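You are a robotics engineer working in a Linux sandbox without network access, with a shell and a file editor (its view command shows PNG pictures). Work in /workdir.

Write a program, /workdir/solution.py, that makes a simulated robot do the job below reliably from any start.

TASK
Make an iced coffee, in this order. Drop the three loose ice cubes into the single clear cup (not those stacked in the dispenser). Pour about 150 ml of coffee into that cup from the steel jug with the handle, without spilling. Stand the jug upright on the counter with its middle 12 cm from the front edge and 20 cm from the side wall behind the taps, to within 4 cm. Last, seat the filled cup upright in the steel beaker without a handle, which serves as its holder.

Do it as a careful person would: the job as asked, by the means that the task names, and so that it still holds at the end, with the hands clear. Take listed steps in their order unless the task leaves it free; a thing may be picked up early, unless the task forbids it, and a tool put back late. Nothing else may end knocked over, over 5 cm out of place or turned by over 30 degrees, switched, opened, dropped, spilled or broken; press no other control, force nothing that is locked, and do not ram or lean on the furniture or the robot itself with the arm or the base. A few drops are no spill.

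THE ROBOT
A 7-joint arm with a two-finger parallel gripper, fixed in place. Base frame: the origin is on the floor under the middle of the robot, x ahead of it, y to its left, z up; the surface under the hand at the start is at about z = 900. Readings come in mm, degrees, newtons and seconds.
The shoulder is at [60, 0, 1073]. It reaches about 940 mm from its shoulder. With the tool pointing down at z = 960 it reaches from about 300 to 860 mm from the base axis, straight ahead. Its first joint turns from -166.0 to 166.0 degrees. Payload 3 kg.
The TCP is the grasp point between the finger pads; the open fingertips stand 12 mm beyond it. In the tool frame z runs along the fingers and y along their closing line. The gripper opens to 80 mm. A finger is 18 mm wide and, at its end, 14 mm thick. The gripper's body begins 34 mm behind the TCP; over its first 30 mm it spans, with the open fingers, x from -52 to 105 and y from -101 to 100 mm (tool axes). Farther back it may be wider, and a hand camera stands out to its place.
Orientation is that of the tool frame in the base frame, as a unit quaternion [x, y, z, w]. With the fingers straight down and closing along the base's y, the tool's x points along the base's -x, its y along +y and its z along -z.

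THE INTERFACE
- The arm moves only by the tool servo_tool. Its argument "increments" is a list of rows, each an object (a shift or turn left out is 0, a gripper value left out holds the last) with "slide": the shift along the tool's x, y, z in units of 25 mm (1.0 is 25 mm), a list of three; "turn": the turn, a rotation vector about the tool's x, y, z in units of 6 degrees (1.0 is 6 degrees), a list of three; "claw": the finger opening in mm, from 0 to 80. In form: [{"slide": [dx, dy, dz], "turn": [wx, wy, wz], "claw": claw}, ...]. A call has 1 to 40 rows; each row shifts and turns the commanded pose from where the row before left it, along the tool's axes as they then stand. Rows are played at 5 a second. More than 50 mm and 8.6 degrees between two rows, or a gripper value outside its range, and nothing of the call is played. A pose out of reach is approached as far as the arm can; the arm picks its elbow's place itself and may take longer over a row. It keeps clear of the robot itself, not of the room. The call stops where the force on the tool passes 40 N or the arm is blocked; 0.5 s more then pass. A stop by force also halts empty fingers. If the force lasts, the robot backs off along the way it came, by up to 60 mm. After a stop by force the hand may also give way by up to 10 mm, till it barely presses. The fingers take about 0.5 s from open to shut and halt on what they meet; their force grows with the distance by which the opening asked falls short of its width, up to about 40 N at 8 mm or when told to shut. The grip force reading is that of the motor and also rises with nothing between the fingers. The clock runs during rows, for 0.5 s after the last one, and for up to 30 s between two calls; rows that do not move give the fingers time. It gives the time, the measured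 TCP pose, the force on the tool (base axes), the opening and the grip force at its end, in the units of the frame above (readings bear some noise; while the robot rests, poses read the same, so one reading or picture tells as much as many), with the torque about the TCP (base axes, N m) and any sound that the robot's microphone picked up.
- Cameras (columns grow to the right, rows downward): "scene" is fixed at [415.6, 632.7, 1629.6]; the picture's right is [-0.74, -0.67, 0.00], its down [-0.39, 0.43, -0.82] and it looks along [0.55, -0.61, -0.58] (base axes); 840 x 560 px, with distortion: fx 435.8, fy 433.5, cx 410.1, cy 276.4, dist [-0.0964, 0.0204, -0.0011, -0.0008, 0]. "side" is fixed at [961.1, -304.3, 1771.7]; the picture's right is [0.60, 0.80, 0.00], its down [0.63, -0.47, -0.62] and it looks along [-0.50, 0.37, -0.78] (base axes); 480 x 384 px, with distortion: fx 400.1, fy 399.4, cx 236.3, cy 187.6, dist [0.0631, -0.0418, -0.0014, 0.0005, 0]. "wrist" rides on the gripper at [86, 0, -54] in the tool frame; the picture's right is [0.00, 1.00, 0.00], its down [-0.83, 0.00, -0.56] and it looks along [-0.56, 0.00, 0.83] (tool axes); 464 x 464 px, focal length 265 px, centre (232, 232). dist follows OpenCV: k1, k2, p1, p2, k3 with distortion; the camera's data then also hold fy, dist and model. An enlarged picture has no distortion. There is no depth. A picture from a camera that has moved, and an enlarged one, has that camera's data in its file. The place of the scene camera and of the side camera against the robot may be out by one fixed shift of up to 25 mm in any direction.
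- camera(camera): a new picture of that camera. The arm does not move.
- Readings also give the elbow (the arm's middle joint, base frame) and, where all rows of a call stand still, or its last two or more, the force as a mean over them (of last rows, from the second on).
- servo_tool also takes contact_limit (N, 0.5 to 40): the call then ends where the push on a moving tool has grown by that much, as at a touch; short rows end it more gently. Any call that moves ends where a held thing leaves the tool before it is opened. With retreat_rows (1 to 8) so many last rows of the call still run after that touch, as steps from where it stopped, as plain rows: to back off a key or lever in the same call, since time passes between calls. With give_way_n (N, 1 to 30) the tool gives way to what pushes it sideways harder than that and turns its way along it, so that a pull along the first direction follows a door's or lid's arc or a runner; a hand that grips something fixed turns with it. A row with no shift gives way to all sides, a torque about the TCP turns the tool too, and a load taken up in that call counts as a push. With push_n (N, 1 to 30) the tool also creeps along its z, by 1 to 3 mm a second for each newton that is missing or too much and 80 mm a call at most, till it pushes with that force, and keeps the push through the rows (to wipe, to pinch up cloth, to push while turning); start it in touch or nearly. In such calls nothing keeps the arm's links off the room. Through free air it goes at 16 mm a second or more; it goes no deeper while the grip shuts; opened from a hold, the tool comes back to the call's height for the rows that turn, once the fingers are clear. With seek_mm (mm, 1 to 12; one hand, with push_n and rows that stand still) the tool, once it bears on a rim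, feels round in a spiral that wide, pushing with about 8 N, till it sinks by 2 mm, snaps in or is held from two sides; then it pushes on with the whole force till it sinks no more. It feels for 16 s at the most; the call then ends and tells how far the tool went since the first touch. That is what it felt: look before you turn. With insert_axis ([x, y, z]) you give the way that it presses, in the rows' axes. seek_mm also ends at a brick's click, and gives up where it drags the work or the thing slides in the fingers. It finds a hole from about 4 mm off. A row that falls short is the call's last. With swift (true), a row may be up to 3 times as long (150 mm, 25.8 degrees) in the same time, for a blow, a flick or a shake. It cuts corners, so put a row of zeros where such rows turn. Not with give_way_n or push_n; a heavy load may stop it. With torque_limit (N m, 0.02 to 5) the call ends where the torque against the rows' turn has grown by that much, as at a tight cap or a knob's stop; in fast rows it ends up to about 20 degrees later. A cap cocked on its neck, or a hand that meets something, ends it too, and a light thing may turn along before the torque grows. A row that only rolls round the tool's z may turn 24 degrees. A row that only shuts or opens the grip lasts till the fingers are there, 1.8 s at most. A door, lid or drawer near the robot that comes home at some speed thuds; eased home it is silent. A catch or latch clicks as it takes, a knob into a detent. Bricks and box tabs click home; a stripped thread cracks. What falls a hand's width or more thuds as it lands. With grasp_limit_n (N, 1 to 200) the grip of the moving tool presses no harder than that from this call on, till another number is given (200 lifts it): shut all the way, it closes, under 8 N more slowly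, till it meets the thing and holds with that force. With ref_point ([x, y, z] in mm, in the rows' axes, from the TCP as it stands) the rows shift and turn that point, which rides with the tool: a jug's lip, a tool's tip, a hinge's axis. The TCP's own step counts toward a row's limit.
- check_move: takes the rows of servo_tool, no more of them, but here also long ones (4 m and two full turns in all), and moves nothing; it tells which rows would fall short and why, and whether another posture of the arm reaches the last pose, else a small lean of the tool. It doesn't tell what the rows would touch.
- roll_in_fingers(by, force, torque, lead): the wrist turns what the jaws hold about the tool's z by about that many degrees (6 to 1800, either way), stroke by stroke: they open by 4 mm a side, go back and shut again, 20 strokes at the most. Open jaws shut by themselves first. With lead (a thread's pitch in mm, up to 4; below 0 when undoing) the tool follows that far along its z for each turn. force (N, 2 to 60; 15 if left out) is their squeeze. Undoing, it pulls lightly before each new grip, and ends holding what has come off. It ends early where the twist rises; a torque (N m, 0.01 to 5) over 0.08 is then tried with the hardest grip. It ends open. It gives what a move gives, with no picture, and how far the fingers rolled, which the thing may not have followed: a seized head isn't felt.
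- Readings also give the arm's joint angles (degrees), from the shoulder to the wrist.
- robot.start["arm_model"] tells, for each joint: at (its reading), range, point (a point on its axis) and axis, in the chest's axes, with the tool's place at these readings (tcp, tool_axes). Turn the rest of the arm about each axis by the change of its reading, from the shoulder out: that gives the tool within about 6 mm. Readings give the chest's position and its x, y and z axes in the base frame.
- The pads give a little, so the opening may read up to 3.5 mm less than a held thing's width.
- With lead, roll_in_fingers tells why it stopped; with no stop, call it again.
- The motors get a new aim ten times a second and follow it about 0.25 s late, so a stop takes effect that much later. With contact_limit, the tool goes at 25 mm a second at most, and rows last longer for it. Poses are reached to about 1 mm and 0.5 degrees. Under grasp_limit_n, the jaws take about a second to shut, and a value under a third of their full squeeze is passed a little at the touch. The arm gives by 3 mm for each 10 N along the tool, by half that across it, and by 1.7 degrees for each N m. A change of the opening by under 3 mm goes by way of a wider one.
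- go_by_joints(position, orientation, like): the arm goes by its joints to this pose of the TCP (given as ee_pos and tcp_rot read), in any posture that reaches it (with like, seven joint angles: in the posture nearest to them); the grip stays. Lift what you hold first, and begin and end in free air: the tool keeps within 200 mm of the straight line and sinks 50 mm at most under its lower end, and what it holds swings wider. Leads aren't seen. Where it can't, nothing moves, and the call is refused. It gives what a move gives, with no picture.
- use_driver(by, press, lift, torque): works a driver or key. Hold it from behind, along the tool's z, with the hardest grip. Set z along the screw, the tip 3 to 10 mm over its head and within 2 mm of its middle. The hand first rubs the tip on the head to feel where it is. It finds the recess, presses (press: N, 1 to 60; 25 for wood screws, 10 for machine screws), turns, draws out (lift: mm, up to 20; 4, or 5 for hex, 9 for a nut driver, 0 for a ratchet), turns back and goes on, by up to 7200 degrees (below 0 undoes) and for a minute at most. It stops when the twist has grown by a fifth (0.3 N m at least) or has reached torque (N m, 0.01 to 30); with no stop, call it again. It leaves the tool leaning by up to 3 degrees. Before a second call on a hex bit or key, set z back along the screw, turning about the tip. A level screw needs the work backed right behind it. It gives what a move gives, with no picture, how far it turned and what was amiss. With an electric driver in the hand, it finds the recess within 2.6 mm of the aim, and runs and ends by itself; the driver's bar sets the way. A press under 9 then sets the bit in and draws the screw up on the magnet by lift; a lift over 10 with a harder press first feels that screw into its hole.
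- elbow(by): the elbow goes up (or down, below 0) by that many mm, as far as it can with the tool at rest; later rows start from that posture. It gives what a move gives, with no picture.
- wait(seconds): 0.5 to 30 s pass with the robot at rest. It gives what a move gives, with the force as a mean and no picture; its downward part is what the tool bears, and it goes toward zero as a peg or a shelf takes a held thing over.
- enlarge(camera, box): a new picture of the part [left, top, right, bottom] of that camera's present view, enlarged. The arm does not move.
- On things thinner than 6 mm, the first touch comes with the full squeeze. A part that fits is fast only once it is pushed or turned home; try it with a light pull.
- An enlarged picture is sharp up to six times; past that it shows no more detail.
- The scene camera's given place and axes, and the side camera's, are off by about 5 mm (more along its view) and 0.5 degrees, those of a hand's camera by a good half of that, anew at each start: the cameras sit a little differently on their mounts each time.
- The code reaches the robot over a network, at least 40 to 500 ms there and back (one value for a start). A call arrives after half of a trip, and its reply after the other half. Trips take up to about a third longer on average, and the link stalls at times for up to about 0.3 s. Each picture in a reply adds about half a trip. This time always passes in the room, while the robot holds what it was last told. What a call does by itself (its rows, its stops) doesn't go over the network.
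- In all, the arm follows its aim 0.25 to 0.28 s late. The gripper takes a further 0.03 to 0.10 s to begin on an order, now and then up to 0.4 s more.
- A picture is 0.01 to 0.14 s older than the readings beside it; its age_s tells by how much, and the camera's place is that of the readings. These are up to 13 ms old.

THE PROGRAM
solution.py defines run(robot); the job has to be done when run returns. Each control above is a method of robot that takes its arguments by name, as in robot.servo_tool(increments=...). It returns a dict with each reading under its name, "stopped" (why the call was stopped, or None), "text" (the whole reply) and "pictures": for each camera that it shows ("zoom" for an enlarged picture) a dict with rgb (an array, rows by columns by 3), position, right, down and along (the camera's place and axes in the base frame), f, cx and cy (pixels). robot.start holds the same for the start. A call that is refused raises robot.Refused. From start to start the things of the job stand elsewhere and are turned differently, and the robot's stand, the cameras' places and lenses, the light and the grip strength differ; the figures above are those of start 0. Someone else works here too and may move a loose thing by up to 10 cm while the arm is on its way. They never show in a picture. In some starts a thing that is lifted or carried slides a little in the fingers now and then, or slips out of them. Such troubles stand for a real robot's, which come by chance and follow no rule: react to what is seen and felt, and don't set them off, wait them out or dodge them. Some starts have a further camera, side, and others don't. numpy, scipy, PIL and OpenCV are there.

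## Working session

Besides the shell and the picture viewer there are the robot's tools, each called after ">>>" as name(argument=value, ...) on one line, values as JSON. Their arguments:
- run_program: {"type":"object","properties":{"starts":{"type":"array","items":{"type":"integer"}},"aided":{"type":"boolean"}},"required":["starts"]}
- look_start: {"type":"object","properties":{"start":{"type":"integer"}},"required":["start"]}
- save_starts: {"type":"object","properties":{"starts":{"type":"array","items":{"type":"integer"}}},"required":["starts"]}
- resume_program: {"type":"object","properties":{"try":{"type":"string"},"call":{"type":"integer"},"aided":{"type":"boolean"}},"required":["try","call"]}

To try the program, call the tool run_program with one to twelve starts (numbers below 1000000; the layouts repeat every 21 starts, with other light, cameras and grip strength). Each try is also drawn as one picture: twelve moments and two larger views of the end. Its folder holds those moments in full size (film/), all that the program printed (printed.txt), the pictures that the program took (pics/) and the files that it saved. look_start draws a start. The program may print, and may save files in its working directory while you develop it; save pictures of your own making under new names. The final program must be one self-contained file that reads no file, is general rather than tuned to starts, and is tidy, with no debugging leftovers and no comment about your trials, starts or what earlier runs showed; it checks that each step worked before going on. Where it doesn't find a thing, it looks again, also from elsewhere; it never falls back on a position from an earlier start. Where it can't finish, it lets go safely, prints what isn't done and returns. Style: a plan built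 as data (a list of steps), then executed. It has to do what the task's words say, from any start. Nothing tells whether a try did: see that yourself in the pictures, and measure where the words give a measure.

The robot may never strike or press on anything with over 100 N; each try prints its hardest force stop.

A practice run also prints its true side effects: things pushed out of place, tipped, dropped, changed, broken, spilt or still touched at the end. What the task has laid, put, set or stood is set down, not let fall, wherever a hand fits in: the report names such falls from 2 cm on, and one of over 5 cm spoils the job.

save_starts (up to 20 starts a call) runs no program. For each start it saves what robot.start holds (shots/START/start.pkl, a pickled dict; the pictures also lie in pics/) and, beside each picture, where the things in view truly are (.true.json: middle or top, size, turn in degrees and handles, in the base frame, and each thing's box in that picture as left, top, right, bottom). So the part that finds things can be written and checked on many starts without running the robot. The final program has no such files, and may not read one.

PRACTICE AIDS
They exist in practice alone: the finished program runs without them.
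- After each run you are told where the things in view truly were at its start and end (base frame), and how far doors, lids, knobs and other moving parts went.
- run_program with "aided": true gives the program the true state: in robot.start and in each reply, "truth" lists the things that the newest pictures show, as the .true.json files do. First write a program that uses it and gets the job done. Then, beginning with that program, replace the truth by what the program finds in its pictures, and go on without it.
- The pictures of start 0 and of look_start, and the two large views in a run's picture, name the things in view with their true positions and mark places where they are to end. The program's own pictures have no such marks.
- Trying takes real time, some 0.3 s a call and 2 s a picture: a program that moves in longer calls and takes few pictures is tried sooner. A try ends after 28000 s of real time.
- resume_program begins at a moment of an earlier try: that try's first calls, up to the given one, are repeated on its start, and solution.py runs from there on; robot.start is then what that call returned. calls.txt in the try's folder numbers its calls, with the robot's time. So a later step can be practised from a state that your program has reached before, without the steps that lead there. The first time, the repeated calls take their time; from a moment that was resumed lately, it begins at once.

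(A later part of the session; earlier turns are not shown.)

```bash
cd /workdir; cat src/h_job.py
```

```text
# ---------------------------------------------------------------- looking and handling

SURVEY_SPOTS = [(170, 440), (130, 300), (120, 140), (200, 170), (400, 420), (560, 470), (620, 720), (470, 720),
                (330, 560)]
HEIGHTS = {"cube": CUBE_HEIGHT, "cup": CUP_HEIGHT, "jug": JUG_HEIGHT, "beaker": BEAKER_HEIGHT}


class Worker:
    """Looks at things, takes them and sets them down, and keeps its picture of the world up to date."""

    def __init__(self, robot):
        self.robot = robot
        self.world = World(None, unseen=TALLEST)
        self.driver = Driver(robot, self.world)
        self.mount = np.eye(4)
        self.hold = None
        self.way_out = []   # the poses that lead back out of the narrow place that the hand is in
        self.missing = []   # things that aren't where the world has them
        self.setbacks = []  # poses at which something went wrong

    # ------------------------------------------------------------ looking

    def load(self):
        return self.hold.balls() if self.hold else None

    def carries_vessel(self):
        return self.hold is not None and self.hold.thing.kind != "cube"

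    def free_of_hand(self):
        balls = finger_balls(self.driver.opening)
        return free_pixels(np.concatenate([balls, self.load()]) if self.hold else balls)

    def picture(self):
        """A view from the hand camera. It also tells how a vessel sits in the fingers by now."""
        driver, hold = self.driver, self.hold
        view = View.of(self.robot.camera(camera="wrist")["pictures"]["wrist"])
        view.pose = view.pose @ self.mount
        if self.carries_vessel():
            hold.update(fit_grip(view, driver.pose, driver.opening, hold, driver.random))
        view.free = self.free_of_hand()
        return view

    def look_at(self, point, distance, radius, earlier=()):
        """A picture that shows the circle round the point, taken from elsewhere than the earlier ones."""
        poses, cost = viewpoints_with(point, self.hold.grip) if self.carries_vessel() else viewpoints(point, distance)
        cameras = poses @ CAMERA_IN_TOOL
        circle = point + np.concatenate([ring(radius, 0, 12), ring(radius / 2, 0, 4)])
        cost = cost + 8 * (1 - View(np.eye(4), free=self.free_of_hand()).shows(apply(inverse(cameras), circle)).mean(-1))
        for view in earlier:
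            cost = cost + 3 * np.exp(-(length(place(cameras) - place(view.pose)) / 110) ** 2)
        best = np.argsort(cost)[:240]
        cost = cost[best] + 6 * self.world.hides(place(cameras[best]), point + ring(radius / 4, 0, 6)).mean(-1)
        self.travel(Ways(poses[best, None], cost, self.driver.opening, self.load()))
        return self.picture()

    def look_around(self, views):
        """Add views of the whole work area, each from a new side."""
        for spot in SURVEY_SPOTS:
            views.append(self.look_at(place(self.world.standing(*spot)), 400, 110, views))

    def in_sight(self, view, thing):
        """Which pieces of the thing's edges the view should show."""
        points = outline(thing)
        return view.shows(points) & ~self.world.hides(place(view.pose)[None], points, (thing,))[0]

    def check_neighbours(self, view, target):
        """Vessels that stand near the hand and in plain sight have to be where the world has them."""
        for thing in self.world.things:
            near = length(place(thing.pose) - place(view.pose)) < 420
            if near and thing is not target and thing.kind != "cube" and self.in_sight(view, thing).mean() > 0.8:
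                if fit_thing(view, thing, 12) is None:
                    self.missing.append(thing)
                    raise Trouble(f"the {thing.kind} doesn't show at its place")

    def confirm(self, view, thing, reach):
        """Correct the thing's place by a view. Gives how far it was out; infinitely far if it isn't there."""
        pose = fit_thing(view, thing, reach)
        if pose is None:
            return np.inf
        error, thing.pose = length(place(pose) - place(thing.pose)), pose
        return error

    def find_again(self, thing):
        """Look for a thing from several sides: first round the place where it was, then everywhere."""
        world, views = self.world, []
        world.unseen = TALLEST
        for _ in range(3):
            views.append(self.look_at(place(thing.pose @ shift(z=HEIGHTS[thing.kind] / 2)), 370, 120, views))
        pose = search(views, world, thing, surplus=0.12)
        if pose is None:
            self.look_around(views)
            pose = search(views, world, thing)
        world.unseen = 0
        if pose is None:
            raise Trouble(f"the {thing.kind} isn't to be seen")
        thing.pose = pose

    def inspect(self, thing):
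        """Measure a thing from close by, and find it again if it has been moved."""
        views = []
        for _ in range(4):
            views.append(self.look_at(place(thing.pose @ shift(z=HEIGHTS[thing.kind])), 210, 60, views))
            error = self.confirm(views[-1], thing, 12 if thing.kind == "cube" else 24)
            if error < 8:
                return self.check_neighbours(views[-1], thing)
            if np.isinf(error):
                self.find_again(thing)
        raise Trouble(f"the {thing.kind} isn't where it seemed to be")

    def expect(self, thing, tolerance=9, least=10):
        """A last look before the hand goes on: the thing has to be at its place, if so many pieces are in sight."""
        view = self.picture()
        part = self.in_sight(view, thing)
        if part.mean() > 0.55:
            moved = self.confirm(view, thing, 6) > tolerance
        else:
            moved = part.sum() >= least and not part_shows(view, thing, part)
        if moved:
            raise Trouble(f"the {thing.kind} is no longer where it was")
        self.check_neighbours(view, thing)
        return view

    # ------------------------------------------------------------ handling

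    def travel(self, ways):
        """Go to the beginning of the best of the ways, if possible one that hasn't failed before."""
        for pose in self.setbacks:
            distance, angle = gap_between(ways.keys, pose)
            ways.cost = ways.cost + 3 * np.exp(-(distance / 60) ** 2 - (angle / 25) ** 2).max(-1)
        way = self.driver.travel(ways, STEADY if self.carries_vessel() else SWIFT)
        self.check_hold()
        return way

    def has_lost_hold(self):
        if not self.hold:
            return False
        least, most = GRIPS[self.hold.thing.kind].widths
        return not least < self.driver.opening < most

    def check_hold(self):
        if self.has_lost_hold():
            raise Trouble(f"the {self.hold.thing.kind} isn't in the fingers")

    def check_firm(self):
        if not self.hold.is_firm():
            raise BadGrip(f"the {self.hold.thing.kind} doesn't sit in the fingers as it should")

    def leave(self):
        way_out, self.way_out = self.way_out, []
        if len(way_out):
            self.driver.move(way_out, SLOW if self.carries_vessel() else STEADY)

    def take(self, thing, prospects=0.0):
        """Grip a thing and lift it. prospects is, for each grip, what it will cost in the steps to come."""
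        driver, grips = self.driver, GRIPS[thing.kind]
        driver.set_opening(grips.opening)
        way = self.travel(ways_to_take(thing, prospects))
        self.expect(thing)
        before, there = ways_to_take(thing).keys[way]
        self.way_out = [before]
        driver.move(line(before, there, 4)[0], STEADY)
        driver.move(there, FEELING, contact_limit=3.5)
        self.expect(thing, 6)
        driver.set_opening(0, grasp_limit_n=grips.squeeze)
        self.world.things.remove(thing)
        self.hold = Hold(thing, inverse(thing.pose) @ driver.pose)
        self.check_hold()
        driver.move(line(there, before, STANDOFF)[grips.lift - 1], SLOW)
        self.check_hold()
        self.way_out = []
        if self.carries_vessel():
            self.picture()
            self.check_firm()

    def let_go(self, opening=None):
        """Open the fingers. Gives the thing, as standing under the place where it was held."""
        hold, self.hold = self.hold, None
        pose = self.driver.pose @ inverse(hold.grip)
        hold.thing.pose = shift(*place(pose)[:2], COUNTER_HEIGHT) @ turn("z", heading(pose))
        self.driver.set_opening(opening or GRIPS[hold.thing.kind].opening)
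        return hold.thing

    def set_down(self, keys, slack=25):
        """Lower the held thing until it is borne, no more than slack above its place, and let go of it."""
        driver = self.driver
        above, there, clear = keys
        self.way_out = [above]
        driver.move(above, SLOW)
        touched = driver.play(shift(z=-15) @ there, FEELING, contact_limit=4)
        self.check_hold()
        if not touched or place(driver.pose)[2] > place(there)[2] + slack:
            raise Trouble(f"the {self.hold.thing.kind} doesn't come to rest at its place")
        self.way_out = [clear]
        self.world.things.append(self.let_go())
        self.leave()

    def set_down_at(self, poses, cost):
        """Set the held thing down at the best of these poses on the worktop."""
        way = self.travel(ways_to_set(self.hold, poses, cost))
        self.check_neighbours(self.picture(), None)
        self.set_down(ways_to_set(self.hold, poses).keys[way])

    def put_aside(self):
        """Set the held thing down close by: where it came from, or at a free place."""
        thing, held = self.hold.thing, self.driver.pose @ inverse(self.hold.grip)
        places = np.concatenate([thing.pose[None], free_places(self.world, thing)])
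        poses = (places[:, None] @ turn("z", np.arange(0, 360, 60))).reshape(-1, 4, 4)
        self.set_down_at(poses, length(place(poses) - place(held)) / 100)

    def note_lost(self, thing):
        self.world.things.append(thing)
        self.missing.append(thing)

    def recover(self, trouble):
        """After a trouble: note a lost load, get the hand clear, find what is missing, and give up a bad grip."""
        self.setbacks.append(self.driver.pose)
        if self.has_lost_hold():
            self.note_lost(self.let_go())
        self.leave()
        while self.missing:
            self.find_again(self.missing.pop())
        if self.hold and isinstance(trouble, BadGrip):
            self.put_aside()

    def give_up(self):
        """Get the hand clear, and set down what it holds."""
        for _ in range(3):
            self.missing = []
            with suppress(Trouble, self.robot.Refused):
                return self.recover(BadGrip())


# ---------------------------------------------------------------- the steps

ML_PER_NEWTON, ML_PER_DEGREE = 102, 9.5
HARD_POUR = 10


class Job(Worker):
    """Each step may be begun anew after a trouble, and goes on from what is already done."""

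    def __init__(self, robot):
        super().__init__(robot)
        self.beaker, self.jug, self.cup = [Thing(kind, SHAPES[kind]) for kind in ("beaker", "jug", "cup")]
        self.survey = []
        self.full_weight, self.poured = None, 0.0

    def find_counter(self):
        """From the fixed cameras and the hand's at first, then from all round with the hand's alone."""
        if self.setbacks:
            self.driver.move(shift(z=25) @ self.driver.pose @ turn("z", 10), SLOW)
        self.mount = np.eye(4)
        first = self.picture()
        fixed = [View.of(self.robot.camera(camera=name)["pictures"][name])
                 for name in self.robot.start["pictures"] if name != "wrist"]
        self.world.counter = fit_counter([first], guess_counter([first, *fixed]))
        self.survey = []
        self.look_around(self.survey)
        self.mount = fit_mount(self.survey, self.driver.opening)
        for view in self.survey:
            view.pose = view.pose @ self.mount
        self.world.counter = fit_counter(self.survey, self.world.counter)

    def find_things(self, cubes):
        world = self.world
        if world.things:
            world.things = []
            self.look_around(self.survey)
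        for thing in (self.beaker, self.jug, self.cup, *[Thing("cube", SHAPES["cube"]) for _ in range(cubes)]):
            thing.pose = search(self.survey, world, thing)
            if thing.pose is None:
                raise Trouble(f"a {thing.kind} isn't to be seen")
            world.things.append(thing)
        world.unseen = 0

    def drop_cube(self):
        driver, cup = self.driver, self.cup
        if not self.hold:
            cubes = [thing for thing in self.world.things if thing.kind == "cube"]
            cube = min(cubes, key=lambda cube: driver.rate(ways_to_take(cube)).min())
            self.inspect(cube)
            self.take(cube)
        self.inspect(cup)
        way = self.travel(ways_to_drop(self.hold, cup))
        earlier = self.expect(cup)
        before, there = ways_to_drop(self.hold, cup).keys[way]
        self.way_out = [before]
        driver.move(line(before, there, 2), SLOW)
        self.expect(cup)
        cube = self.let_go(30)
        self.leave()
        if change_in_cup(cup, earlier, self.picture()) < 0.02:
            self.note_lost(cube)
            raise Trouble("the cube doesn't show in the cup")

    def jug_costs(self, ways_with, among):
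        """For each of the jug's grips, the least cost of the ways that ways_with(hold) gives."""
        costs = np.full(len(JUG_GRIPS.poses), np.inf)
        for k in among:
            costs[k] = self.driver.prospect(ways_with(Hold(self.jug, JUG_GRIPS.poses[k])))
        return costs

    def better_places(self, thing, turns, cost):
        """Free poses for the thing, and what cost() would be with the thing at each."""
        home, poses, costs = thing.pose, free_places(self.world, thing, turns), []
        for thing.pose in poses:
            costs.append(cost() + length(place(thing.pose) - place(home)) / 300)
        thing.pose = home
        return poses, np.array(costs)

    def shift_thing(self, thing, poses, costs):
        best = np.argsort(costs)[:40]
        self.inspect(thing)
        self.take(thing)
        self.set_down_at(poses[best], 2 * costs[best])
        self.inspect(thing)

    def take_jug_to_pour(self):
        """Take the jug by a grip that serves to the end; first shift the cup or the jug if there is no room."""
        jug, cup = self.jug, self.cup

        def taking():
            return self.driver.rate(ways_to_take(jug))

        def pours(among):
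            return self.jug_costs(lambda hold: ways_to_pour(hold, cup), among)

        standing = self.jug_costs(lambda hold: ways_to_stand(hold, self.world), POURING_GRIPS)
        for shifts in range(3):
            self.inspect(jug)
            handling = taking() + standing
            pouring_here = pours(np.argsort(handling)[:20])
            if (handling + pouring_here).min() < HARD_POUR or shifts == 2:
                return self.take(jug, standing + pouring_here)
            poses, costs = self.better_places(cup, (0,), lambda: min(handling + pours(np.argsort(handling)[:4])))
            if costs.min() < HARD_POUR:
                turns = turn("z", np.arange(0, 360, 45))
                self.shift_thing(cup, (poses[:, None] @ turns).reshape(-1, 4, 4), np.repeat(costs, len(turns)))
            else:
                rest = standing + np.minimum(pours(POURING_GRIPS), HARD_POUR)
                self.shift_thing(jug, *self.better_places(jug, range(0, 360, 60), lambda: min(taking() + rest)))

    def weigh_poured(self, seconds):
        weight = self.driver.weigh(seconds)
        self.check_hold()
        self.poured = (self.full_weight - weight) * ML_PER_NEWTON
        self.cup.shape = cup_shape(self.poured)

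    def tilt_jug(self, side, angles, pace):
        """Tilt the jug through these angles, with its lip over the cup from this side."""
        def keys(angles):
            return self.cup.pose @ side @ pouring(np.array(angles)) @ self.hold.grip

        self.driver.move(keys(angles), pace)
        self.way_out = keys(np.linspace(angles[-1], 0, 12)[1:])

    def pour(self, amount):
        """Tilt the jug bit by bit, and weigh it in between."""
        driver, cup = self.driver, self.cup
        if self.hold and self.hold.thing is not self.jug:
            self.put_aside()
        if not self.hold:
            self.take_jug_to_pour()
        if self.full_weight is None:
            self.full_weight = driver.weigh(20)
        self.inspect(cup)
        self.check_firm()
        side = POUR_SIDES[self.travel(ways_to_pour(self.hold, cup))]
        self.expect(cup)
        self.check_firm()
        self.tilt_jug(side, np.linspace(0, POUR_FROM, 4), SLOW)
        self.expect(cup)
        while self.poured < amount - 5:
            self.check_firm()
            angle = tilt(driver.pose @ inverse(self.hold.grip))
            if angle > POUR_LIMIT:
                break
            self.tilt_jug(side, [angle + min(4, 0.8 * (amount - self.poured) / ML_PER_DEGREE)], FEELING)
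            driver.weigh(1.5)
            self.weigh_poured(2 if self.poured < amount - 80 else 10)
            self.expect(cup, least=24)
        self.leave()
        self.weigh_poured(15)
        print(f"{self.poured:.0f} ml are poured")
        if self.poured < amount - 18:
            raise BadGrip("that is too little")

    def jug_is_at_goal(self):
        self.inspect(self.jug)
        return length(self.world.on_counter(place(self.jug.pose @ shift(JUG_MIDDLE / 2)))[:2] - JUG_GOAL) < 25

    def stand_jug(self):
        if not self.hold:
            if self.jug_is_at_goal():
                return
            standing = self.jug_costs(lambda hold: ways_to_stand(hold, self.world), range(len(JUG_GRIPS.poses)))
            self.take(self.jug, standing)
        self.picture()
        self.set_down_at(jug_goals(self.world), 0)
        if not self.jug_is_at_goal():
            raise Trouble("the jug stands beside its place")

    def seat_cup(self):
        cup, beaker = self.cup, self.beaker
        if beaker in self.world.things:
            if not self.hold:
                self.inspect(beaker)
                self.inspect(cup)
                one_side = CUP_GRIPS.poses[:len(CUP_GRIPS.poses) // len(CUP_SIDES)]
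                seating = [self.driver.prospect(ways_to_seat(Hold(cup, grip), beaker)) for grip in one_side]
                self.take(cup, np.tile(seating, len(CUP_SIDES)))
            self.inspect(beaker)
            way = self.travel(ways_to_seat(self.hold, beaker))
            self.expect(beaker)
            self.set_down(ways_to_seat(self.hold, beaker).keys[way], slack=12)
            cup.pose = cup.pose @ shift(z=BEAKER_SEAT)
            self.world.things.remove(beaker)
        self.inspect(cup)
        if length(place(cup.pose) - place(beaker.pose @ shift(z=BEAKER_SEAT))) > 12:
            raise Trouble("the cup doesn't sit in the beaker")


# ---------------------------------------------------------------- the plan

@dataclass
class Step:
    what: str
    action: callable
    arguments: tuple = ()


COFFEE_ML, CUBES, ATTEMPTS = 150, 3, 8
PLAN = [
    Step("find the counter", Job.find_counter),
    Step("find the things", Job.find_things, (CUBES,)),
    *[Step(f"drop ice cube {number + 1} into the cup", Job.drop_cube) for number in range(CUBES)],
    Step("pour the coffee", Job.pour, (COFFEE_ML,)),
    Step("stand the jug at its place", Job.stand_jug),
    Step("seat the cup in the beaker", Job.seat_cup),
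    Step("see that the jug is still at its place", Job.stand_jug),
]


def carry_out(job, step):
    trouble = None
    for _ in range(ATTEMPTS):
        try:
            if trouble:
                job.recover(trouble)
            step.action(job, *step.arguments)
            return True
        except (Trouble, job.robot.Refused) as error:
            trouble = error
            print(f"{step.what}: {trouble}")
    return False


def run(robot):
    job = Job(robot)
    for number, step in enumerate(PLAN):
        if not carry_out(job, step):
            job.give_up()
            print("not done:", "; ".join(left.what for left in PLAN[number:]))
            return
        print("done:", step.what)
```

```bash
cd /workdir; cat src/f_motion.py src/g_ways.py
```

```text
# ---------------------------------------------------------------- moving

# The longest shift and turn of one row.
SWIFT, STEADY, SLOW, FEELING = (32, 8), (18, 5), (10, 2.5), (3, 1.5)
# The room that the links, the hand, the fingers and a load need at the least.
LEAST_ROOM = np.array([17, 7, 1, 2])[:, None, None]
ROUTE_STEPS = 24


@dataclass
class Ways:
    """Ways to do one thing: the tool's key poses for each (ways, keys, 4, 4), and what speaks against each."""
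    keys: np.ndarray
    cost: np.ndarray
    opening: float
    load: np.ndarray = None  # balls in the tool's frame
    touches: tuple = ()      # the things that the hand or its load is meant to reach
    split: int = 4           # checks between two keys

    def paths(self, chosen):
        keys = self.keys[chosen]
        between = line(keys[:, :-1], keys[:, 1:], self.split) if keys.shape[1] > 1 else keys[:, :0]
        return np.concatenate([keys[:, :1], between.reshape(len(keys), -1, 4, 4)], 1)


def reading_pose(reading):
    return at(reading["ee_pos"]) @ turned(Rotation.from_quat(reading["tcp_rot"]).as_rotvec())


def eased_chunks(keys, pace):
    """Poses a row apart along the keys, in chunks that fit one call and begin and end gently."""
    distance, angle = gap_between(keys[:-1], keys[1:])
    marks = np.concatenate([[0], np.cumsum(np.maximum(distance / pace[0], angle / pace[1]) + 1e-6)])
    chunks = int(np.ceil(marks[-1] / 36))
    size = marks[-1] / chunks
    rows = np.arange(int(np.ceil(size)) + (3 if size > 1 else 0))
    speed = np.minimum(np.minimum(rows + 1, len(rows) - rows) / 4, 1)
    for chunk in range(chunks):
        position = np.interp(size * (chunk + np.cumsum(speed) / speed.sum()), marks, np.arange(len(keys)))
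        index = np.minimum(position.astype(int), len(keys) - 2)
        share = (position - index)[:, None]
        poses = turned(turn_between(keys[index], keys[index + 1]) * share) @ keys[index]
        poses[:, :3, 3] = place(keys[index]) * (1 - share) + place(keys[index + 1]) * share
        yield poses


class Driver:
    """Moves the arm along paths that it has tried in its model first, and keeps the latest readings."""

    def __init__(self, robot, world):
        self.robot, self.world, self.arm = robot, world, Arm(robot.start)
        self.random = np.random.default_rng(0)
        self.note(robot.start)

    def note(self, reading):
        self.pose, self.joints = reading_pose(reading), np.array(reading["joint angles"], float)
        self.opening = reading["opening"]
        return reading

    def play(self, keys, pace, **options):
        """Pass through the key poses. Gives the reason if the arm was stopped."""
        for poses in eased_chunks(np.concatenate([self.pose[None], np.reshape(keys, (-1, 4, 4))]), pace):
            steps = inverse(np.concatenate([self.pose[None], poses[:-1]])) @ poses
            turns = np.degrees(turn_between(np.eye(4), steps))
            rows = [{"slide": (s / 25).tolist(), "turn": (t / 6).tolist()} for s, t in zip(place(steps), turns)]
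            stopped = self.note(self.robot.servo_tool(increments=rows, **options))["stopped"]
            distance, angle = gap_between(self.pose, poses[-1])
            if stopped or distance > 12 or angle > 4:
                return stopped or "the arm fell short"
        return None

    def move(self, keys, pace, **options):
        stopped = self.play(keys, pace, **options)
        if stopped:
            raise Trouble(stopped)

    def set_opening(self, width, **options):
        if options or abs(width - self.opening) > 3:
            self.note(self.robot.servo_tool(increments=[{"claw": width}], **options))

    def weigh(self, seconds):
        """What the tool bears, in newtons."""
        return -self.note(self.robot.wait(seconds=seconds))["mean force"][2]

    def margins(self, joints, poses, ways, near):
        """The room to spare round each part (parts, paths, steps); near the work, what is to be touched is left out."""
        world, touches = self.world, ways.touches if near else ()
        rooms = [world.arm_clearance(self.arm, joints), world.clearance(poses, HAND_BALLS, touches),
                 world.clearance(poses, finger_balls(ways.opening), touches, worktop=not near)]
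        rooms.append(np.full_like(rooms[0], 99) if ways.load is None
                     else world.clearance(poses, ways.load, touches, worktop=not near))
        return np.array(rooms) - LEAST_ROOM

    def judge(self, joints, ways, chosen):
        """The cost of the chosen ways when they are begun at these joints; infinite where they can't be done."""
        cost = np.full(len(chosen), np.inf)
        if len(chosen):
            paths = ways.paths(chosen)
            trail, smooth = self.arm.follow(joints, paths)
            least = self.margins(trail[smooth], paths[smooth], ways, near=True).min(-1)
            cost[smooth] = np.where(least.min(0) < 0, np.inf, 3 * np.exp(-least / 12).sum(0)
                                    + 2 * self.arm.strain(trail[smooth]).max(-1))
        return cost + ways.cost[chosen]

    def rate(self, ways, effort=0.0, swings=(-35, 0, 35)):
        """The least cost of each way in any posture; effort weighs how far the joints have to go to get there."""
        chosen, joints = self.arm.postures(ways.keys[:, 0], swings)
        cost = np.full(len(ways.keys), np.inf)
        np.minimum.at(cost, chosen, self.judge(joints, ways, chosen) + effort * length(joints - self.joints))
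        return cost

    def prospect(self, ways):
        """What a later step will cost, without counting on a special posture or on one way alone."""
        return np.sort(self.rate(ways, swings=(0,)))[:2].mean()

    def at_ease(self, point, reach=450, rise=200):
        """A point on the way from the shoulder to this one where the hand can turn freely."""
        away = (point - self.arm.shoulder) * (1, 1, 0)
        return self.arm.shoulder + away / length(away)[..., None] * reach + np.multiply(rise, (0, 0, 1))

    def routes(self, goal, count):
        """Random arcs from here to the goal. They turn either way round, and keep a load as upright as it is."""
        share = np.linspace(0, 1, ROUTE_STEPS + 1)[None, 1:, None]
        first, last = place(self.pose), place(goal)
        span = length(last - first)
        boldness = self.random.uniform(0, 1, (count, 1, 1))
        second, third = [end + boldness * (self.random.normal(size=(count, 1, 3)) * (30 + 0.25 * span)
                                           + self.random.uniform(0, 150 + 0.5 * span, (count, 1, 1)) * (0, 0, 1)
                                           + self.random.uniform(0, 1.2, (count, 1, 1)) ** 2 * (self.at_ease(end) - end))
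                         for end in (first, last)]
        x, y, z, w = Rotation.from_rotvec(turn_between(self.pose, goal)).as_quat()
        twist = wrap(2 * np.degrees(np.arctan2(z, w)))
        rest = turn_between(self.pose, turn("z", -twist) @ goal)
        twist = twist - 360 * np.sign(twist) * (self.random.uniform(size=(count, 1)) < abs(twist) / 400)
        early, late = self.random.uniform(0, 0.4, (2, count, 1, 1)) * boldness
        done = np.clip((share - early) / (1 - early - late), 0, 1)
        poses = turn("z", twist * done[..., 0]) @ turned(rest * done) @ self.pose
        poses[..., :3, 3] = ((1 - share) ** 3 * first + 3 * (1 - share) ** 2 * share * second
                             + 3 * (1 - share) * share ** 2 * third + share ** 3 * last)
        return poses

    def best_route(self, ways, way, count):
        """The best of some routes to the beginning of one way: (cost, poses)."""
        routes = self.routes(ways.keys[way, 0], count)
        trail, smooth = self.arm.follow(self.joints, routes)
        trail, routes = trail[smooth], routes[smooth]
        if not len(routes):
            return np.inf, None
        margins = self.margins(trail, routes, ways, near=False)
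        here = self.margins(self.joints[None, None], self.pose[None, None], ways, near=False)
        needed = np.minimum(np.minimum(here, np.maximum(margins[..., -1:], 0)) - 3, 12)
        stride = length(np.diff(place(routes), axis=1, prepend=np.tile(place(self.pose), (len(routes), 1, 1))))
        lowest = np.array([(0, 0, FINGER_TIP)]) if ways.load is None else ways.load[:, :3]
        height = apply(routes, lowest)[..., 2].min(-1) - COUNTER_HEIGHT
        over_floor = (self.world.on_counter(place(routes))[..., 0] < 60) & (ways.load is not None)
        toll = 1 / 600 + np.clip(1 - height / (TALLEST + 25), 0, 1) / 60 + over_floor / 150
        cost = (4 * np.exp(-margins / 25).sum(0).mean(-1) + 2 * np.exp(-margins.min(-1) / 12).sum(0)
                + (stride * toll).sum(-1)
                + self.arm.strain(trail).max(-1) * 2 + np.abs(np.diff(trail, axis=1)).max(-1).sum(-1) / 300)
        cost[(margins < needed).any((0, 2))] = np.inf
        best = np.argsort(cost)[:12]
        cost = cost[best] + self.judge(trail[best, -1], ways, np.full(len(best), way))
        return cost.min(), routes[best[cost.argmin()]]

    def travel(self, ways, pace, detours=2):
        """Go to the beginning of the best way that can be got to, and tell which one that is."""
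        rating = self.rate(ways, effort=1 / 160)
        order = [way for way in np.argsort(rating) if np.isfinite(rating[way])]
        for tried, count in ((order[:3], 60), (order[:8], 150)):
            found = [(*self.best_route(ways, way, count), way) for way in tried]
            cost, route, way = min(found, key=lambda option: option[0], default=(np.inf, None, None))
            if np.isfinite(cost):
                self.move(route, pace)
                return way
        if not order or not detours:
            raise BadGrip("no clear way leads there")
        stops = np.tile(ways.keys[order[:4], :1], (6, 1, 1, 1, 1))
        for stop, (reach, rise) in zip(stops, itertools.product((350, 450, 550), (120, 300))):
            stop[..., :3, 3] = self.at_ease(place(stop), reach, rise)
        stops = stops.reshape(-1, 1, 4, 4)
        self.travel(Ways(stops, self.random.uniform(0, 2, len(stops)), ways.opening, ways.load), pace, 0)
        return self.travel(ways, pace, detours - 1)


# ---------------------------------------------------------------- ways to look, grip, pour and set down
# A grip is the tool's pose in the frame of the thing that it holds.

STANDOFF = 100
POUR_FROM, POUR_LIMIT = 38, 80
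POUR_SIDES = turn("z", np.arange(0, 360, 15))
JUG_GOAL = (120, 200)


@dataclass
class Grips:
    """A family of grips, and what speaks against each."""
    poses: np.ndarray
    cost: np.ndarray
    opening: float       # of the fingers, before the grip and after it
    widths: tuple        # the openings that show the thing to be held
    squeeze: float = 200
    lift: int = 45


def cube_grips(opening=42):
    face, skew, lean, side = grid(range(0, 360, 90), (-24, -12, 0, 12, 24), range(-40, 41, 20), (-10, 0, 10))
    poses = turn("z", face + skew) @ turn("y", lean) @ turn("x", side) @ DOWN
    tips = np.transpose(grid((-9, 9), (-opening / 2 - 14, opening / 2 + 14), (FINGER_TIP,)))
    poses[:, :3, 3] = -4 * poses[:, :3, 2]
    poses[:, 2, 3] += 3 - apply(poses, tips)[..., 2].min(-1)
    cost = (skew / 22) ** 2 + (lean / 30) ** 2 + (side / 10) ** 2
    return Grips(poses, cost, opening, widths=(14, 30), squeeze=15, lift=STANDOFF)


def rim_grips(side, lean, flip, radius, height, taper):
    """On a vessel's wall, as deep as the palm allows, for the wall may slide. A lean raises the camera."""
    palm = 34 * np.cos(np.radians(lean)) - 20 * np.abs(np.sin(np.radians(lean)))
    depth = np.minimum(palm - 3 + taper / 3, 27)
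    on_wall = turn("z", side) @ shift(0, radius, height) @ turn("x", -taper) @ shift(z=-depth)
    return Grips(on_wall @ DOWN @ turn("z", flip) @ turn("y", lean), (27 - depth) / 3.5, 28, (1, 7))


def jug_grips():
    """Left or right of the handle, best with the camera toward the spout; and which of them can pour.

    A pinch on the handle itself can't keep the full jug from swinging.
    """
    right, back, lean, blind = grid((0, 1), range(-30, 46, 15), range(0, 31, 10), (0, 1))
    grips = rim_grips(np.where(right, 180 - back, back), lean, 180 * (right == blind), JUG_RIM, JUG_HEIGHT, JUG_TAPER)
    can_pour = (back >= 0) & np.where(blind, lean == 0, back + lean >= 25)
    grips.cost = grips.cost + can_pour * (3 * blind + 1.2 * (lean == 0))
    return grips, np.flatnonzero(can_pour)


CUP_SIDES = range(0, 360, 15)
CUP_GRIPS = rim_grips(*grid(CUP_SIDES, (-12, 0, 12, 24, 35, 45), (0, 180)), CUP_WALL, CUP_HEIGHT, CUP_TAPER)
JUG_GRIPS, POURING_GRIPS = jug_grips()
GRIPS = {"cube": cube_grips(), "cup": CUP_GRIPS, "jug": JUG_GRIPS}


@dataclass
class Hold:
    """A thing in the fingers."""
    thing: Thing
    grip: np.ndarray
    seen: bool = True

    def __post_init__(self):
        self.first_grip = self.grip

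    def update(self, grip):
        """Take over a grip that was measured, unless it is as good as the known one."""
        self.seen = grip is not None
        if self.seen and np.greater(gap_between(grip, self.grip), (2.5, 3.5)).any():
            self.grip = grip

    def is_firm(self):
        slide = place(self.grip)[2] - place(self.first_grip)[2]
        return self.seen and slide < 8 and tilt(self.grip @ inverse(self.first_grip)) < 16

    def balls(self):
        """The balls that cover it, in the tool's frame."""
        balls = LOAD_BALLS[self.thing.kind]
        return np.column_stack([apply(inverse(self.grip), balls[:, :3]), balls[:, 3]])


def ways_to_take(thing, prospects=0.0):
    grips = GRIPS[thing.kind]
    there = thing.pose @ grips.poses
    before = there @ shift(z=-STANDOFF) if thing.kind == "cube" else shift(z=STANDOFF) @ there
    return Ways(np.stack([before, there], 1), grips.cost + prospects, grips.opening, touches=(thing,))


def ways_to_drop(hold, cup):
    side, lean = grid(range(0, 360, 20), range(-45, 46, 15))
    there = cup.pose @ shift(z=CUP_HEIGHT + 2) @ turn("z", side) @ turn("y", lean) @ DOWN
    return Ways(np.stack([there @ shift(z=-70), there], 1), (lean / 30) ** 2, 30, hold.balls(), (cup,))


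def pouring(angle):
    """The jug's pose at this tilt, in a frame at the cup's foot: its lip low over the cup, its belly clear."""
    behind = np.interp(angle, (0, POUR_FROM), (40, 13))
    above = 11 + 31 / np.tan(np.radians(np.maximum(angle, 14.5)))
    return shift(-behind, 0, CUP_HEIGHT + above) @ turn("y", angle) @ shift(-JUG_LIP, 0, -JUG_HEIGHT)


def ways_to_pour(hold, cup):
    angles = np.array([0, POUR_FROM / 2, POUR_FROM, 50, 63, POUR_LIMIT - 4])
    keys = cup.pose @ POUR_SIDES[:, None] @ pouring(angles) @ hold.grip
    return Ways(keys, np.zeros(len(keys)), 5, hold.balls(), touches=(hold.thing,), split=2)


def ways_to_set(hold, poses, cost=0.0, height=50, into=None):
    """Straight down from this height to one of the poses, and up again with open fingers."""
    keys = np.stack([shift(z=height) @ poses, poses, shift(z=STANDOFF) @ poses], 1) @ hold.grip
    return Ways(keys, np.zeros(len(keys)) + cost, GRIPS[hold.thing.kind].opening, hold.balls(), (hold.thing, into), split=3)


def jug_goals(world):
    """The goal comes to lie between the middle of the jug's body and that of the whole jug."""
    return world.standing(*JUG_GOAL, np.arange(0, 360, 15)) @ shift(-JUG_MIDDLE / 2)


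def ways_to_stand(hold, world):
    return ways_to_set(hold, jug_goals(world))


def ways_to_seat(hold, beaker):
    seats = beaker.pose @ shift(z=BEAKER_SEAT) @ turn("z", np.arange(0, 360, 10))
    return ways_to_set(hold, seats, height=BEAKER_HEIGHT - BEAKER_SEAT + 25, into=beaker)


def free_places(world, thing, turns=(0,)):
    """Poses on bare worktop with room all round, and away from the jug's goal."""
    x, y, angle = grid(range(150, 481, 55), range(290, 601, 50), turns)
    poses = world.standing(x, y, angle)
    room = world.distance(place(poses @ shift(z=15)), without=(thing,), worktop=False)
    return poses[(room > 85) & (np.hypot(x - DRAIN[0], y - DRAIN[1]) > DRAIN_RADIUS + 50)
                 & (np.hypot(x - JUG_GOAL[0], y - JUG_GOAL[1]) > 180)]


def viewpoints(point, distance):
    """Tool poses from which the hand camera has the point a little above the middle of its picture."""
    slant, side, roll = grid((0, 15, 30, 45), range(0, 360, 45), range(0, 360, 30))
    slant, side, roll = [values[(slant > 0) | (side == 0)] for values in (slant, side, roll)]
    sight = at(point) @ turn("z", side) @ turn("y", slant) @ DOWN @ turn("z", roll) @ shift(z=-distance)
    return sight @ turn("x", -14) @ inverse(CAMERA_IN_TOOL), (slant / 30) ** 2


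def viewpoints_with(point, grip):
    """Tool poses round the point that keep the load upright and above everything."""
    side, x, y, z = grid(range(0, 360, 30), range(-150, 151, 75), range(-150, 151, 75), (135, 190))
    poses = shift(point[0], point[1], COUNTER_HEIGHT + z) @ turn("z", side) @ shift(x, y) @ grip
    sight = place(poses @ CAMERA_IN_TOOL) - point
    slant = np.degrees(np.arccos(sight[:, 2] / length(sight)))
    return poses, (slant / 30) ** 2 + (z - 135) / 100
```

```bash
cd /workdir; cat src/a_geometry.py src/b_arm.py src/c_world.py
```

```text
"""Make an iced coffee: ice into the cup, coffee onto it, the jug to its place, the cup into its holder.

Lengths are in mm and angles in degrees. A pose is a 4 x 4 matrix; most functions take stacks of them.
The counter's frame has its origin on the worktop where the front edge meets the side wall, x toward
the back, y along the front edge and z up.
"""
import itertools
from contextlib import suppress
from dataclasses import dataclass, field, replace
from functools import cached_property
from operator import itemgetter

import cv2
import numpy as np
from scipy import ndimage
from scipy.spatial.transform import Rotation


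class Trouble(Exception):
    """A step cannot be finished as it was begun."""


class BadGrip(Trouble):
    """A step cannot be finished with the thing held as it is."""


# ---------------------------------------------------------------- poses

def shift(x=0.0, y=0.0, z=0.0):
    x, y, z = np.broadcast_arrays(x, y, z)
    pose = np.tile(np.eye(4), x.shape + (1, 1))
    pose[..., :3, 3] = np.stack([x, y, z], -1)
    return pose


def at(point):
    return shift(*np.moveaxis(np.asarray(point, float), -1, 0))


def turn(axis, angle):
    angle = np.radians(angle)
    i, j = {"x": (1, 2), "y": (2, 0), "z": (0, 1)}[axis]
    pose = np.tile(np.eye(4), np.shape(angle) + (1, 1))
    pose[..., i, i] = pose[..., j, j] = np.cos(angle)
    pose[..., j, i] = np.sin(angle)
    pose[..., i, j] = -np.sin(angle)
    return pose


def inverse(pose):
    return np.linalg.inv(pose)


def place(pose):
    return pose[..., :3, 3]


def apply(pose, points):
    """The points (..., n, 3), given in the pose's frame, in the frame above it."""
    return np.asarray(points) @ np.swapaxes(pose[..., :3, :3], -1, -2) + pose[..., None, :3, 3]


def length(vector):
    return np.linalg.norm(vector, axis=-1)


def heading(pose):
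    return np.degrees(np.arctan2(pose[..., 1, 0], pose[..., 0, 0]))


def tilt(pose):
    return np.degrees(np.arccos(np.clip(pose[..., 2, 2], -1, 1)))


def wrap(angle, period=360):
    return (angle + period / 2) % period - period / 2


def turn_between(a, b):
    """The rotation vector (radians, outer axes) that turns pose a into pose b."""
    change = b[..., :3, :3] @ np.swapaxes(a[..., :3, :3], -1, -2)
    return Rotation.from_matrix(change.reshape(-1, 3, 3)).as_rotvec().reshape(change.shape[:-1])


def turned(vector):
    vector = np.asarray(vector, float)
    pose = np.tile(np.eye(4), vector.shape[:-1] + (1, 1))
    pose[..., :3, :3] = Rotation.from_rotvec(vector.reshape(-1, 3)).as_matrix().reshape(vector.shape + (3,))
    return pose


def gap_between(a, b):
    """How far two poses are apart, in mm and in degrees."""
    return length(place(a) - place(b)), np.degrees(length(turn_between(a, b)))


def line(a, b, count):
    """Poses on the straight way from a to b, without a; the new axis comes before the matrices."""
    a, b = np.broadcast_arrays(a, b)
    share = np.arange(1, count + 1)[:, None] / count
    poses = turned(turn_between(a, b)[..., None, :] * share) @ a[..., None, :, :]
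    poses[..., :3, 3] = place(a)[..., None, :] + (place(b) - place(a))[..., None, :] * share
    return poses


def grid(*values):
    """All combinations of the values, one flat array for each argument."""
    return np.array(list(itertools.product(*values)), float).T


def ring(radius, height, count):
    angle = np.arange(count) * 2 * np.pi / count
    return np.stack([radius * np.cos(angle), radius * np.sin(angle), np.full(count, float(height))], -1)


DOWN = turn("y", 180)


# ---------------------------------------------------------------- the arm

# Each joint: link length, twist and offset (modified Denavit-Hartenberg), its angle at reading 0, its sense.
JOINTS = [(0, 0, 0, 0, 1), (0, -90, 0, 0, 1), (0, 90, 316, 0, 1), (82.5, 90, 0, 0, -1),
          (-82.5, -90, 384, 0, 1), (0, 90, 0, 180, -1), (88, 90, 0, 45, 1)]
FLANGE_TO_TOOL = shift(z=207) @ turn("z", 135)
STRAIGHT_ELBOW = 31

# Balls (x, y, z, radius) that cover the links, by joint number, and the hand, in the tool's frame.
LINK_BALLS = {
    2: [(0, 0, -160, 62), (0, 0, -110, 62), (0, 0, -60, 58), (20, 10, -15, 58), (82, 20, 0, 58), (82, 60, 0, 56)],
    3: [(0, 0, 20, 58), (0, 0, 60, 56), (-82, 60, 0, 58), (-82, 100, 0, 60)],
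    4: [(0, 0, -230, 60), (0, 35, -185, 54), (0, 75, -140, 40), (0, 85, -100, 38), (0, 88, -62, 40),
        (0, 50, 0, 58), (0, 82, 0, 56)],
    5: [(0, 0, 8, 56), (45, 12, 0, 52), (88, 38, 0, 52), (88, -5, 0, 49), (88, -40, 0, 47)],
    6: [(0, 0, 78, 48)],
}
HAND_BALLS = np.array(
    [(0, y, -53, 20) for y in np.linspace(-85, 85, 13)] + [(0, y, -79, 28) for y in np.linspace(-77, 77, 8)]
    + [(0, s * y, -116, r) for s in (-1, 1) for y, r in ((58, 30), (84, 22))]
    + [(-40, y, z, 17) for y in (-8, 8) for z in (-56, -80)]
    + [(97, 0, -70, 27), (72, 0, -82, 12), (50, 0, -92, 13)])
FINGER_TIP = 12
CAMERA_IN_TOOL = shift(86, 0, -54) @ turn("y", -34.26) @ turn("z", 90)


def finger_balls(opening):
    return np.array([(0, s * (opening / 2 + y), z, r) for s in (-1, 1)
                     for y, z, r in ((7, 3, 9), (7, -8, 10), (16, -24, 12))])


class Arm:
    """Kinematics for stacks of joint angles."""

    def __init__(self, start):
        model = start["arm_model"]
        self.shoulder = np.add(start["chest position"], model["point"][0])
        self.low, self.high = np.array(model["range"], float).T
        self.low[3] = STRAIGHT_ELBOW
        self.links = [turn("x", twist) @ shift(reach, 0, offset) for reach, twist, offset, _, _ in JOINTS]
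        self.links[0] = at(self.shoulder)
        self.zero, self.sense = np.array(JOINTS)[:, 3:].T

    def frames(self, joints):
        """The poses of the seven links and of the tool."""
        turns = turn("z", self.zero + self.sense * joints)
        frames = [np.eye(4)]
        for k, link in enumerate(self.links):
            frames.append(frames[-1] @ link @ turns[..., k, :, :])
        return frames[1:] + [frames[-1] @ FLANGE_TO_TOOL]

    def tool(self, joints):
        return self.frames(joints)[-1]

    def solve(self, joints, goal, rounds=3):
        """Move the joints by as little as it takes to reach the goal; tell where that worked."""
        for count in range(rounds + 1):
            *links, tool = self.frames(joints)
            error = np.concatenate([(place(goal) - place(tool)) / 400, turn_between(tool, goal)], -1)
            if count == rounds:
                return joints, length(error) < 0.004
            axes = np.stack([link[..., :3, 2] for link in links], -2) * self.sense[:, None]
            levers = place(tool)[..., None, :] - np.stack([place(link) for link in links], -2)
            jacobian = np.concatenate([np.cross(axes, levers) / 400, axes], -1)
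            square = np.swapaxes(jacobian, -1, -2) @ jacobian + 2e-4 * np.eye(6)
            step = np.degrees(jacobian @ np.linalg.solve(square, error[..., None]))[..., 0]
            step /= np.maximum(1, np.abs(step).max(-1, keepdims=True) / 25)
            joints = np.clip(joints + step, self.low, self.high)

    def postures(self, goals, swings):
        """Postures for each goal, with the elbow swung to several sides: (index of the goal, joints)."""
        index, swing = grid(range(len(goals)), swings)
        index = index.astype(int)
        goals = goals[index]
        away = place(goals) - 200 * goals[:, :3, 2] - self.shoulder
        joints = np.tile([0.0, -15, 0, 115, 0, 75, 0], (len(goals), 1))
        joints[:, 0] = np.degrees(np.arctan2(away[:, 1], away[:, 0])) + swing
        joints[:, 2] = -swing
        roll = heading(inverse(self.tool(joints)) @ goals)
        middle = (self.low[6] + self.high[6]) / 2
        joints[:, 6] = np.clip(middle + wrap(roll - middle), self.low[6] + 10, self.high[6] - 10)
        joints, reached = self.solve(joints, goals, 14)
        return index[reached], joints[reached]

    def follow(self, joints, paths):
        """The joints along each path (n, steps, 4, 4), and which paths the arm can follow smoothly."""
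        joints = np.broadcast_to(joints, (len(paths), 7))
        trail = np.repeat(joints[:, None], paths.shape[1] + 1, 1)
        alive = np.arange(len(paths))
        for k in range(paths.shape[1]):
            if len(alive):
                moved, reached = self.solve(trail[alive, k], paths[alive, k])
                smooth = np.abs(moved - trail[alive, k]).max(-1) < 30
                trail[alive, k + 1] = moved
                alive = alive[reached & smooth]
        return trail[:, 1:], np.isin(np.arange(len(paths)), alive)

    def strain(self, joints):
        """0 for an easy posture, about 1 for each joint at its end."""
        room = np.minimum(joints - self.low, self.high - joints)
        easy = np.array([25, 20, 25, 18, 25, 15, 25])
        return (np.clip(1 - room / easy, 0, 1) ** 2).sum(-1) + (joints[..., 2] / 150) ** 2


# ---------------------------------------------------------------- the workplace

COUNTER_HEIGHT = 900
TALLEST = 120

# The fixed furniture in the counter's frame. Boxes: x, y and z ranges.
BOXES = [
    ((0, 1400), (-50, 0), (0, 1100)),           # side wall
    ((-440, -80), (-300, -140), (-900, 640)),   # order kiosk
    ((-400, -260), (-140, -40), (20, 100)),     # its shelf
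    ((42, 56), (572, 1190), (0, 204)),          # frame of the pick-up hatches
    ((42, 74), (592, 1170), (0, 174)),          # its door guides
    ((70, 304), (606, 1136), (0, 19)),          # pick-up trays
    ((88, 192), (614, 1128), (0, 46)),          # their dishes
    ((-100, 1400), (-50, 2200), (1000, 1200)),  # roof
]
MACHINE = shift(685, 385) @ turn("z", -20)
MACHINE_BOXES = [((0, 550), (-222, 222), (0, 90)), ((125, 550), (-222, 222), (0, 300)),
                 ((34, 550), (-230, 230), (283, 560))]
TAPS = [((276, 204), (318, 329)), ((338, 190), (336, 329)), ((398, 206), (353, 329))]  # foot, mouth
TAP_STEM, TAP_MOUTH, TAP_TUBE, TAP_FOOT = 270, 252, 7, 25
DRAIN, DRAIN_RADIUS = (333, 334), 57
PLATE, PLATE_RADIUS = (566, 1089), 160
# The robot's own column and the mast on its stand, in the base frame: middle, radius, top.
STAND = [((60, 0), 85, 1130), ((-160, 175), 35, 1700)]

# The loose things, in a frame at the middle of their foot. The jug's x points to its spout.
CUBE_SIDE, CUBE_HEIGHT = 20.5, 19
CUP_HEIGHT, CUP_RIM, CUP_WALL, CUP_FOOT, CUP_TAPER = 118, 44.3, 42.2, 28.5, 6.6
BEAKER_HEIGHT, BEAKER_RADIUS, BEAKER_BORE, BEAKER_SEAT = 88, 43.5, 37, 26
JUG_HEIGHT, JUG_RIM, JUG_FOOT, JUG_TAPER, JUG_LIP, JUG_MIDDLE = 110, 34, 43, -4.7, 43.5, -18
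# Upright cylinders (x, radius, bottom, top) that cover them as they stand ...
CYLINDERS = {
    "cube": [(0, 14, 0, 20)],
    "cup": [(0, 36, 0, 60), (0, 41, 60, 105), (0, 45, 105, 119)],
    "beaker": [(0, 44, 0, 89)],
    "jug": [(0, 43, 0, 60), (0, 38, 60, 111), (28, 15, 90, 111), (-50, 12, 30, 100), (-70, 12, 42, 92)],
}
# ... and balls that cover them as they are carried.
LOAD_BALLS = {
    "cube": np.array([(0, 0, 10, 12)]),
    "cup": np.array([(*p, r) for a, z, r in ((17, 12, 13), (20, 38, 15), (23, 68, 15), (31, 104, 14))
                     for p in ring(a, z, 8)]),
    "jug": np.array([(*p, r) for a, z, r in ((31, 11, 13), (27, 36, 15), (22, 66, 16), (23, 98, 13))
                     for p in ring(a, z, 10)]
                    + [(35, 0, 103, 9), (-52, 0, 91, 10), (-68, 0, 82, 11), (-72, 0, 62, 11), (-58, 0, 44, 11)]),
}


@dataclass(eq=False)
class Thing:
    kind: str
    shape: "Shape"
    pose: np.ndarray = None


def outside(*excess):
    """The signed distance to a solid, from the amounts by which a point passes its bounds."""
    return np.sqrt(sum(np.maximum(e, 0) ** 2 for e in excess)) + np.minimum(np.maximum.reduce(excess), 0)


def box_distance(coordinates, ranges):
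    return outside(*[np.abs(c - (a + b) / 2) - (b - a) / 2 for c, (a, b) in zip(coordinates, ranges)])


def cylinder_distance(coordinates, middle, radius, bottom, top):
    x, y, z = coordinates
    across = np.sqrt((x - float(middle[0])) ** 2 + (y - float(middle[1])) ** 2)
    return outside(across - radius, np.abs(z - (bottom + top) / 2) - (top - bottom) / 2)


def tap_distance(coordinates, foot, mouth):
    x, y, z = coordinates
    arch = float(length(np.subtract(mouth, foot))) / 2
    ex, ey = (mouth[0] - foot[0]) / arch / 2, (mouth[1] - foot[1]) / arch / 2
    along = (x - foot[0]) * ex + (y - foot[1]) * ey - arch
    aside = (x - foot[0]) * ey - (y - foot[1]) * ex
    above = np.sqrt(along ** 2 + (z - TAP_STEM) ** 2) - arch
    below = np.minimum(np.abs(along + arch), np.sqrt((along - arch) ** 2 + np.maximum(TAP_MOUTH - z, 0) ** 2))
    tube = np.sqrt(np.where(z > TAP_STEM, above, below) ** 2 + aside ** 2) - TAP_TUBE
    return np.minimum.reduce([tube, cylinder_distance(coordinates, foot, TAP_FOOT, 0, 10),
                              cylinder_distance(coordinates, foot, 15, 0, 28)])


def coordinates_in(pose, points):
    return np.ascontiguousarray(apply(inverse(pose), points.reshape(-1, 3)).T, np.float32)


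@dataclass
class World:
    """Where the counter and the loose things are, in the base frame."""
    counter: np.ndarray
    things: list = field(default_factory=list)
    unseen: float = 0.0  # up to this height there may be things whose place isn't known

    def standing(self, x, y, angle=0.0):
        """The pose of something that stands at this place of the counter."""
        return self.counter @ shift(x, y) @ turn("z", angle)

    def on_counter(self, points):
        return apply(inverse(self.counter), np.reshape(points, (-1, 3))).reshape(np.shape(points))

    def distance(self, points, without=(), worktop=True):
        """How far the points are from the furniture and from the loose things, but for those named."""
        here, machine = coordinates_in(self.counter, points), coordinates_in(self.counter @ MACHINE, points)
        parts = [box_distance(here, box) for box in BOXES] + [box_distance(machine, box) for box in MACHINE_BOXES]
        parts += [tap_distance(here, *tap) for tap in TAPS]
        if worktop:
            parts.append(outside(-here[0], here[2] - self.unseen))
        for thing in self.things:
            if thing not in without:
                for x, *size in CYLINDERS[thing.kind]:
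                    parts.append(cylinder_distance(here, self.on_counter(place(thing.pose @ shift(x))), *size))
        return np.minimum.reduce(parts).reshape(points.shape[:-1])

    def hides(self, eyes, points, without=()):
        """For each eye (n, 3) and each point (m, 3): whether something stands between them."""
        rays = points + np.linspace(0, 1, 20)[1:, None, None, None] * (eyes[:, None] - points)
        return self.distance(rays, without, worktop=False).min(0) < -3

    def clearance(self, poses, balls, without=(), worktop=True):
        """The least room round balls that ride with the poses."""
        flat = poses.reshape(-1, 4, 4)
        room = [(self.distance(apply(flat[k:k + 600], balls[:, :3]), without, worktop) - balls[:, 3]).min(-1)
                for k in range(0, len(flat), 600)]
        return np.concatenate(room + [[]]).reshape(poses.shape[:-2])

    def arm_clearance(self, arm, joints):
        """The least room round the links, and between the moving parts and the robot's stand."""
        frames = arm.frames(joints)
        room = np.full(joints.shape[:-1], np.inf)
        for k, balls in [*LINK_BALLS.items(), (7, HAND_BALLS)]:
            balls = np.array(balls, float)
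            if k < 7:
                room = np.minimum(room, self.clearance(frames[k], balls))
            points = np.moveaxis(apply(frames[k], balls[:, :3]), -1, 0)
            for middle, radius, top in STAND[k < 5:]:
                room = np.minimum(room, (cylinder_distance(points, middle, radius, 0, top) - balls[:, 3]).min(-1))
        return room
```

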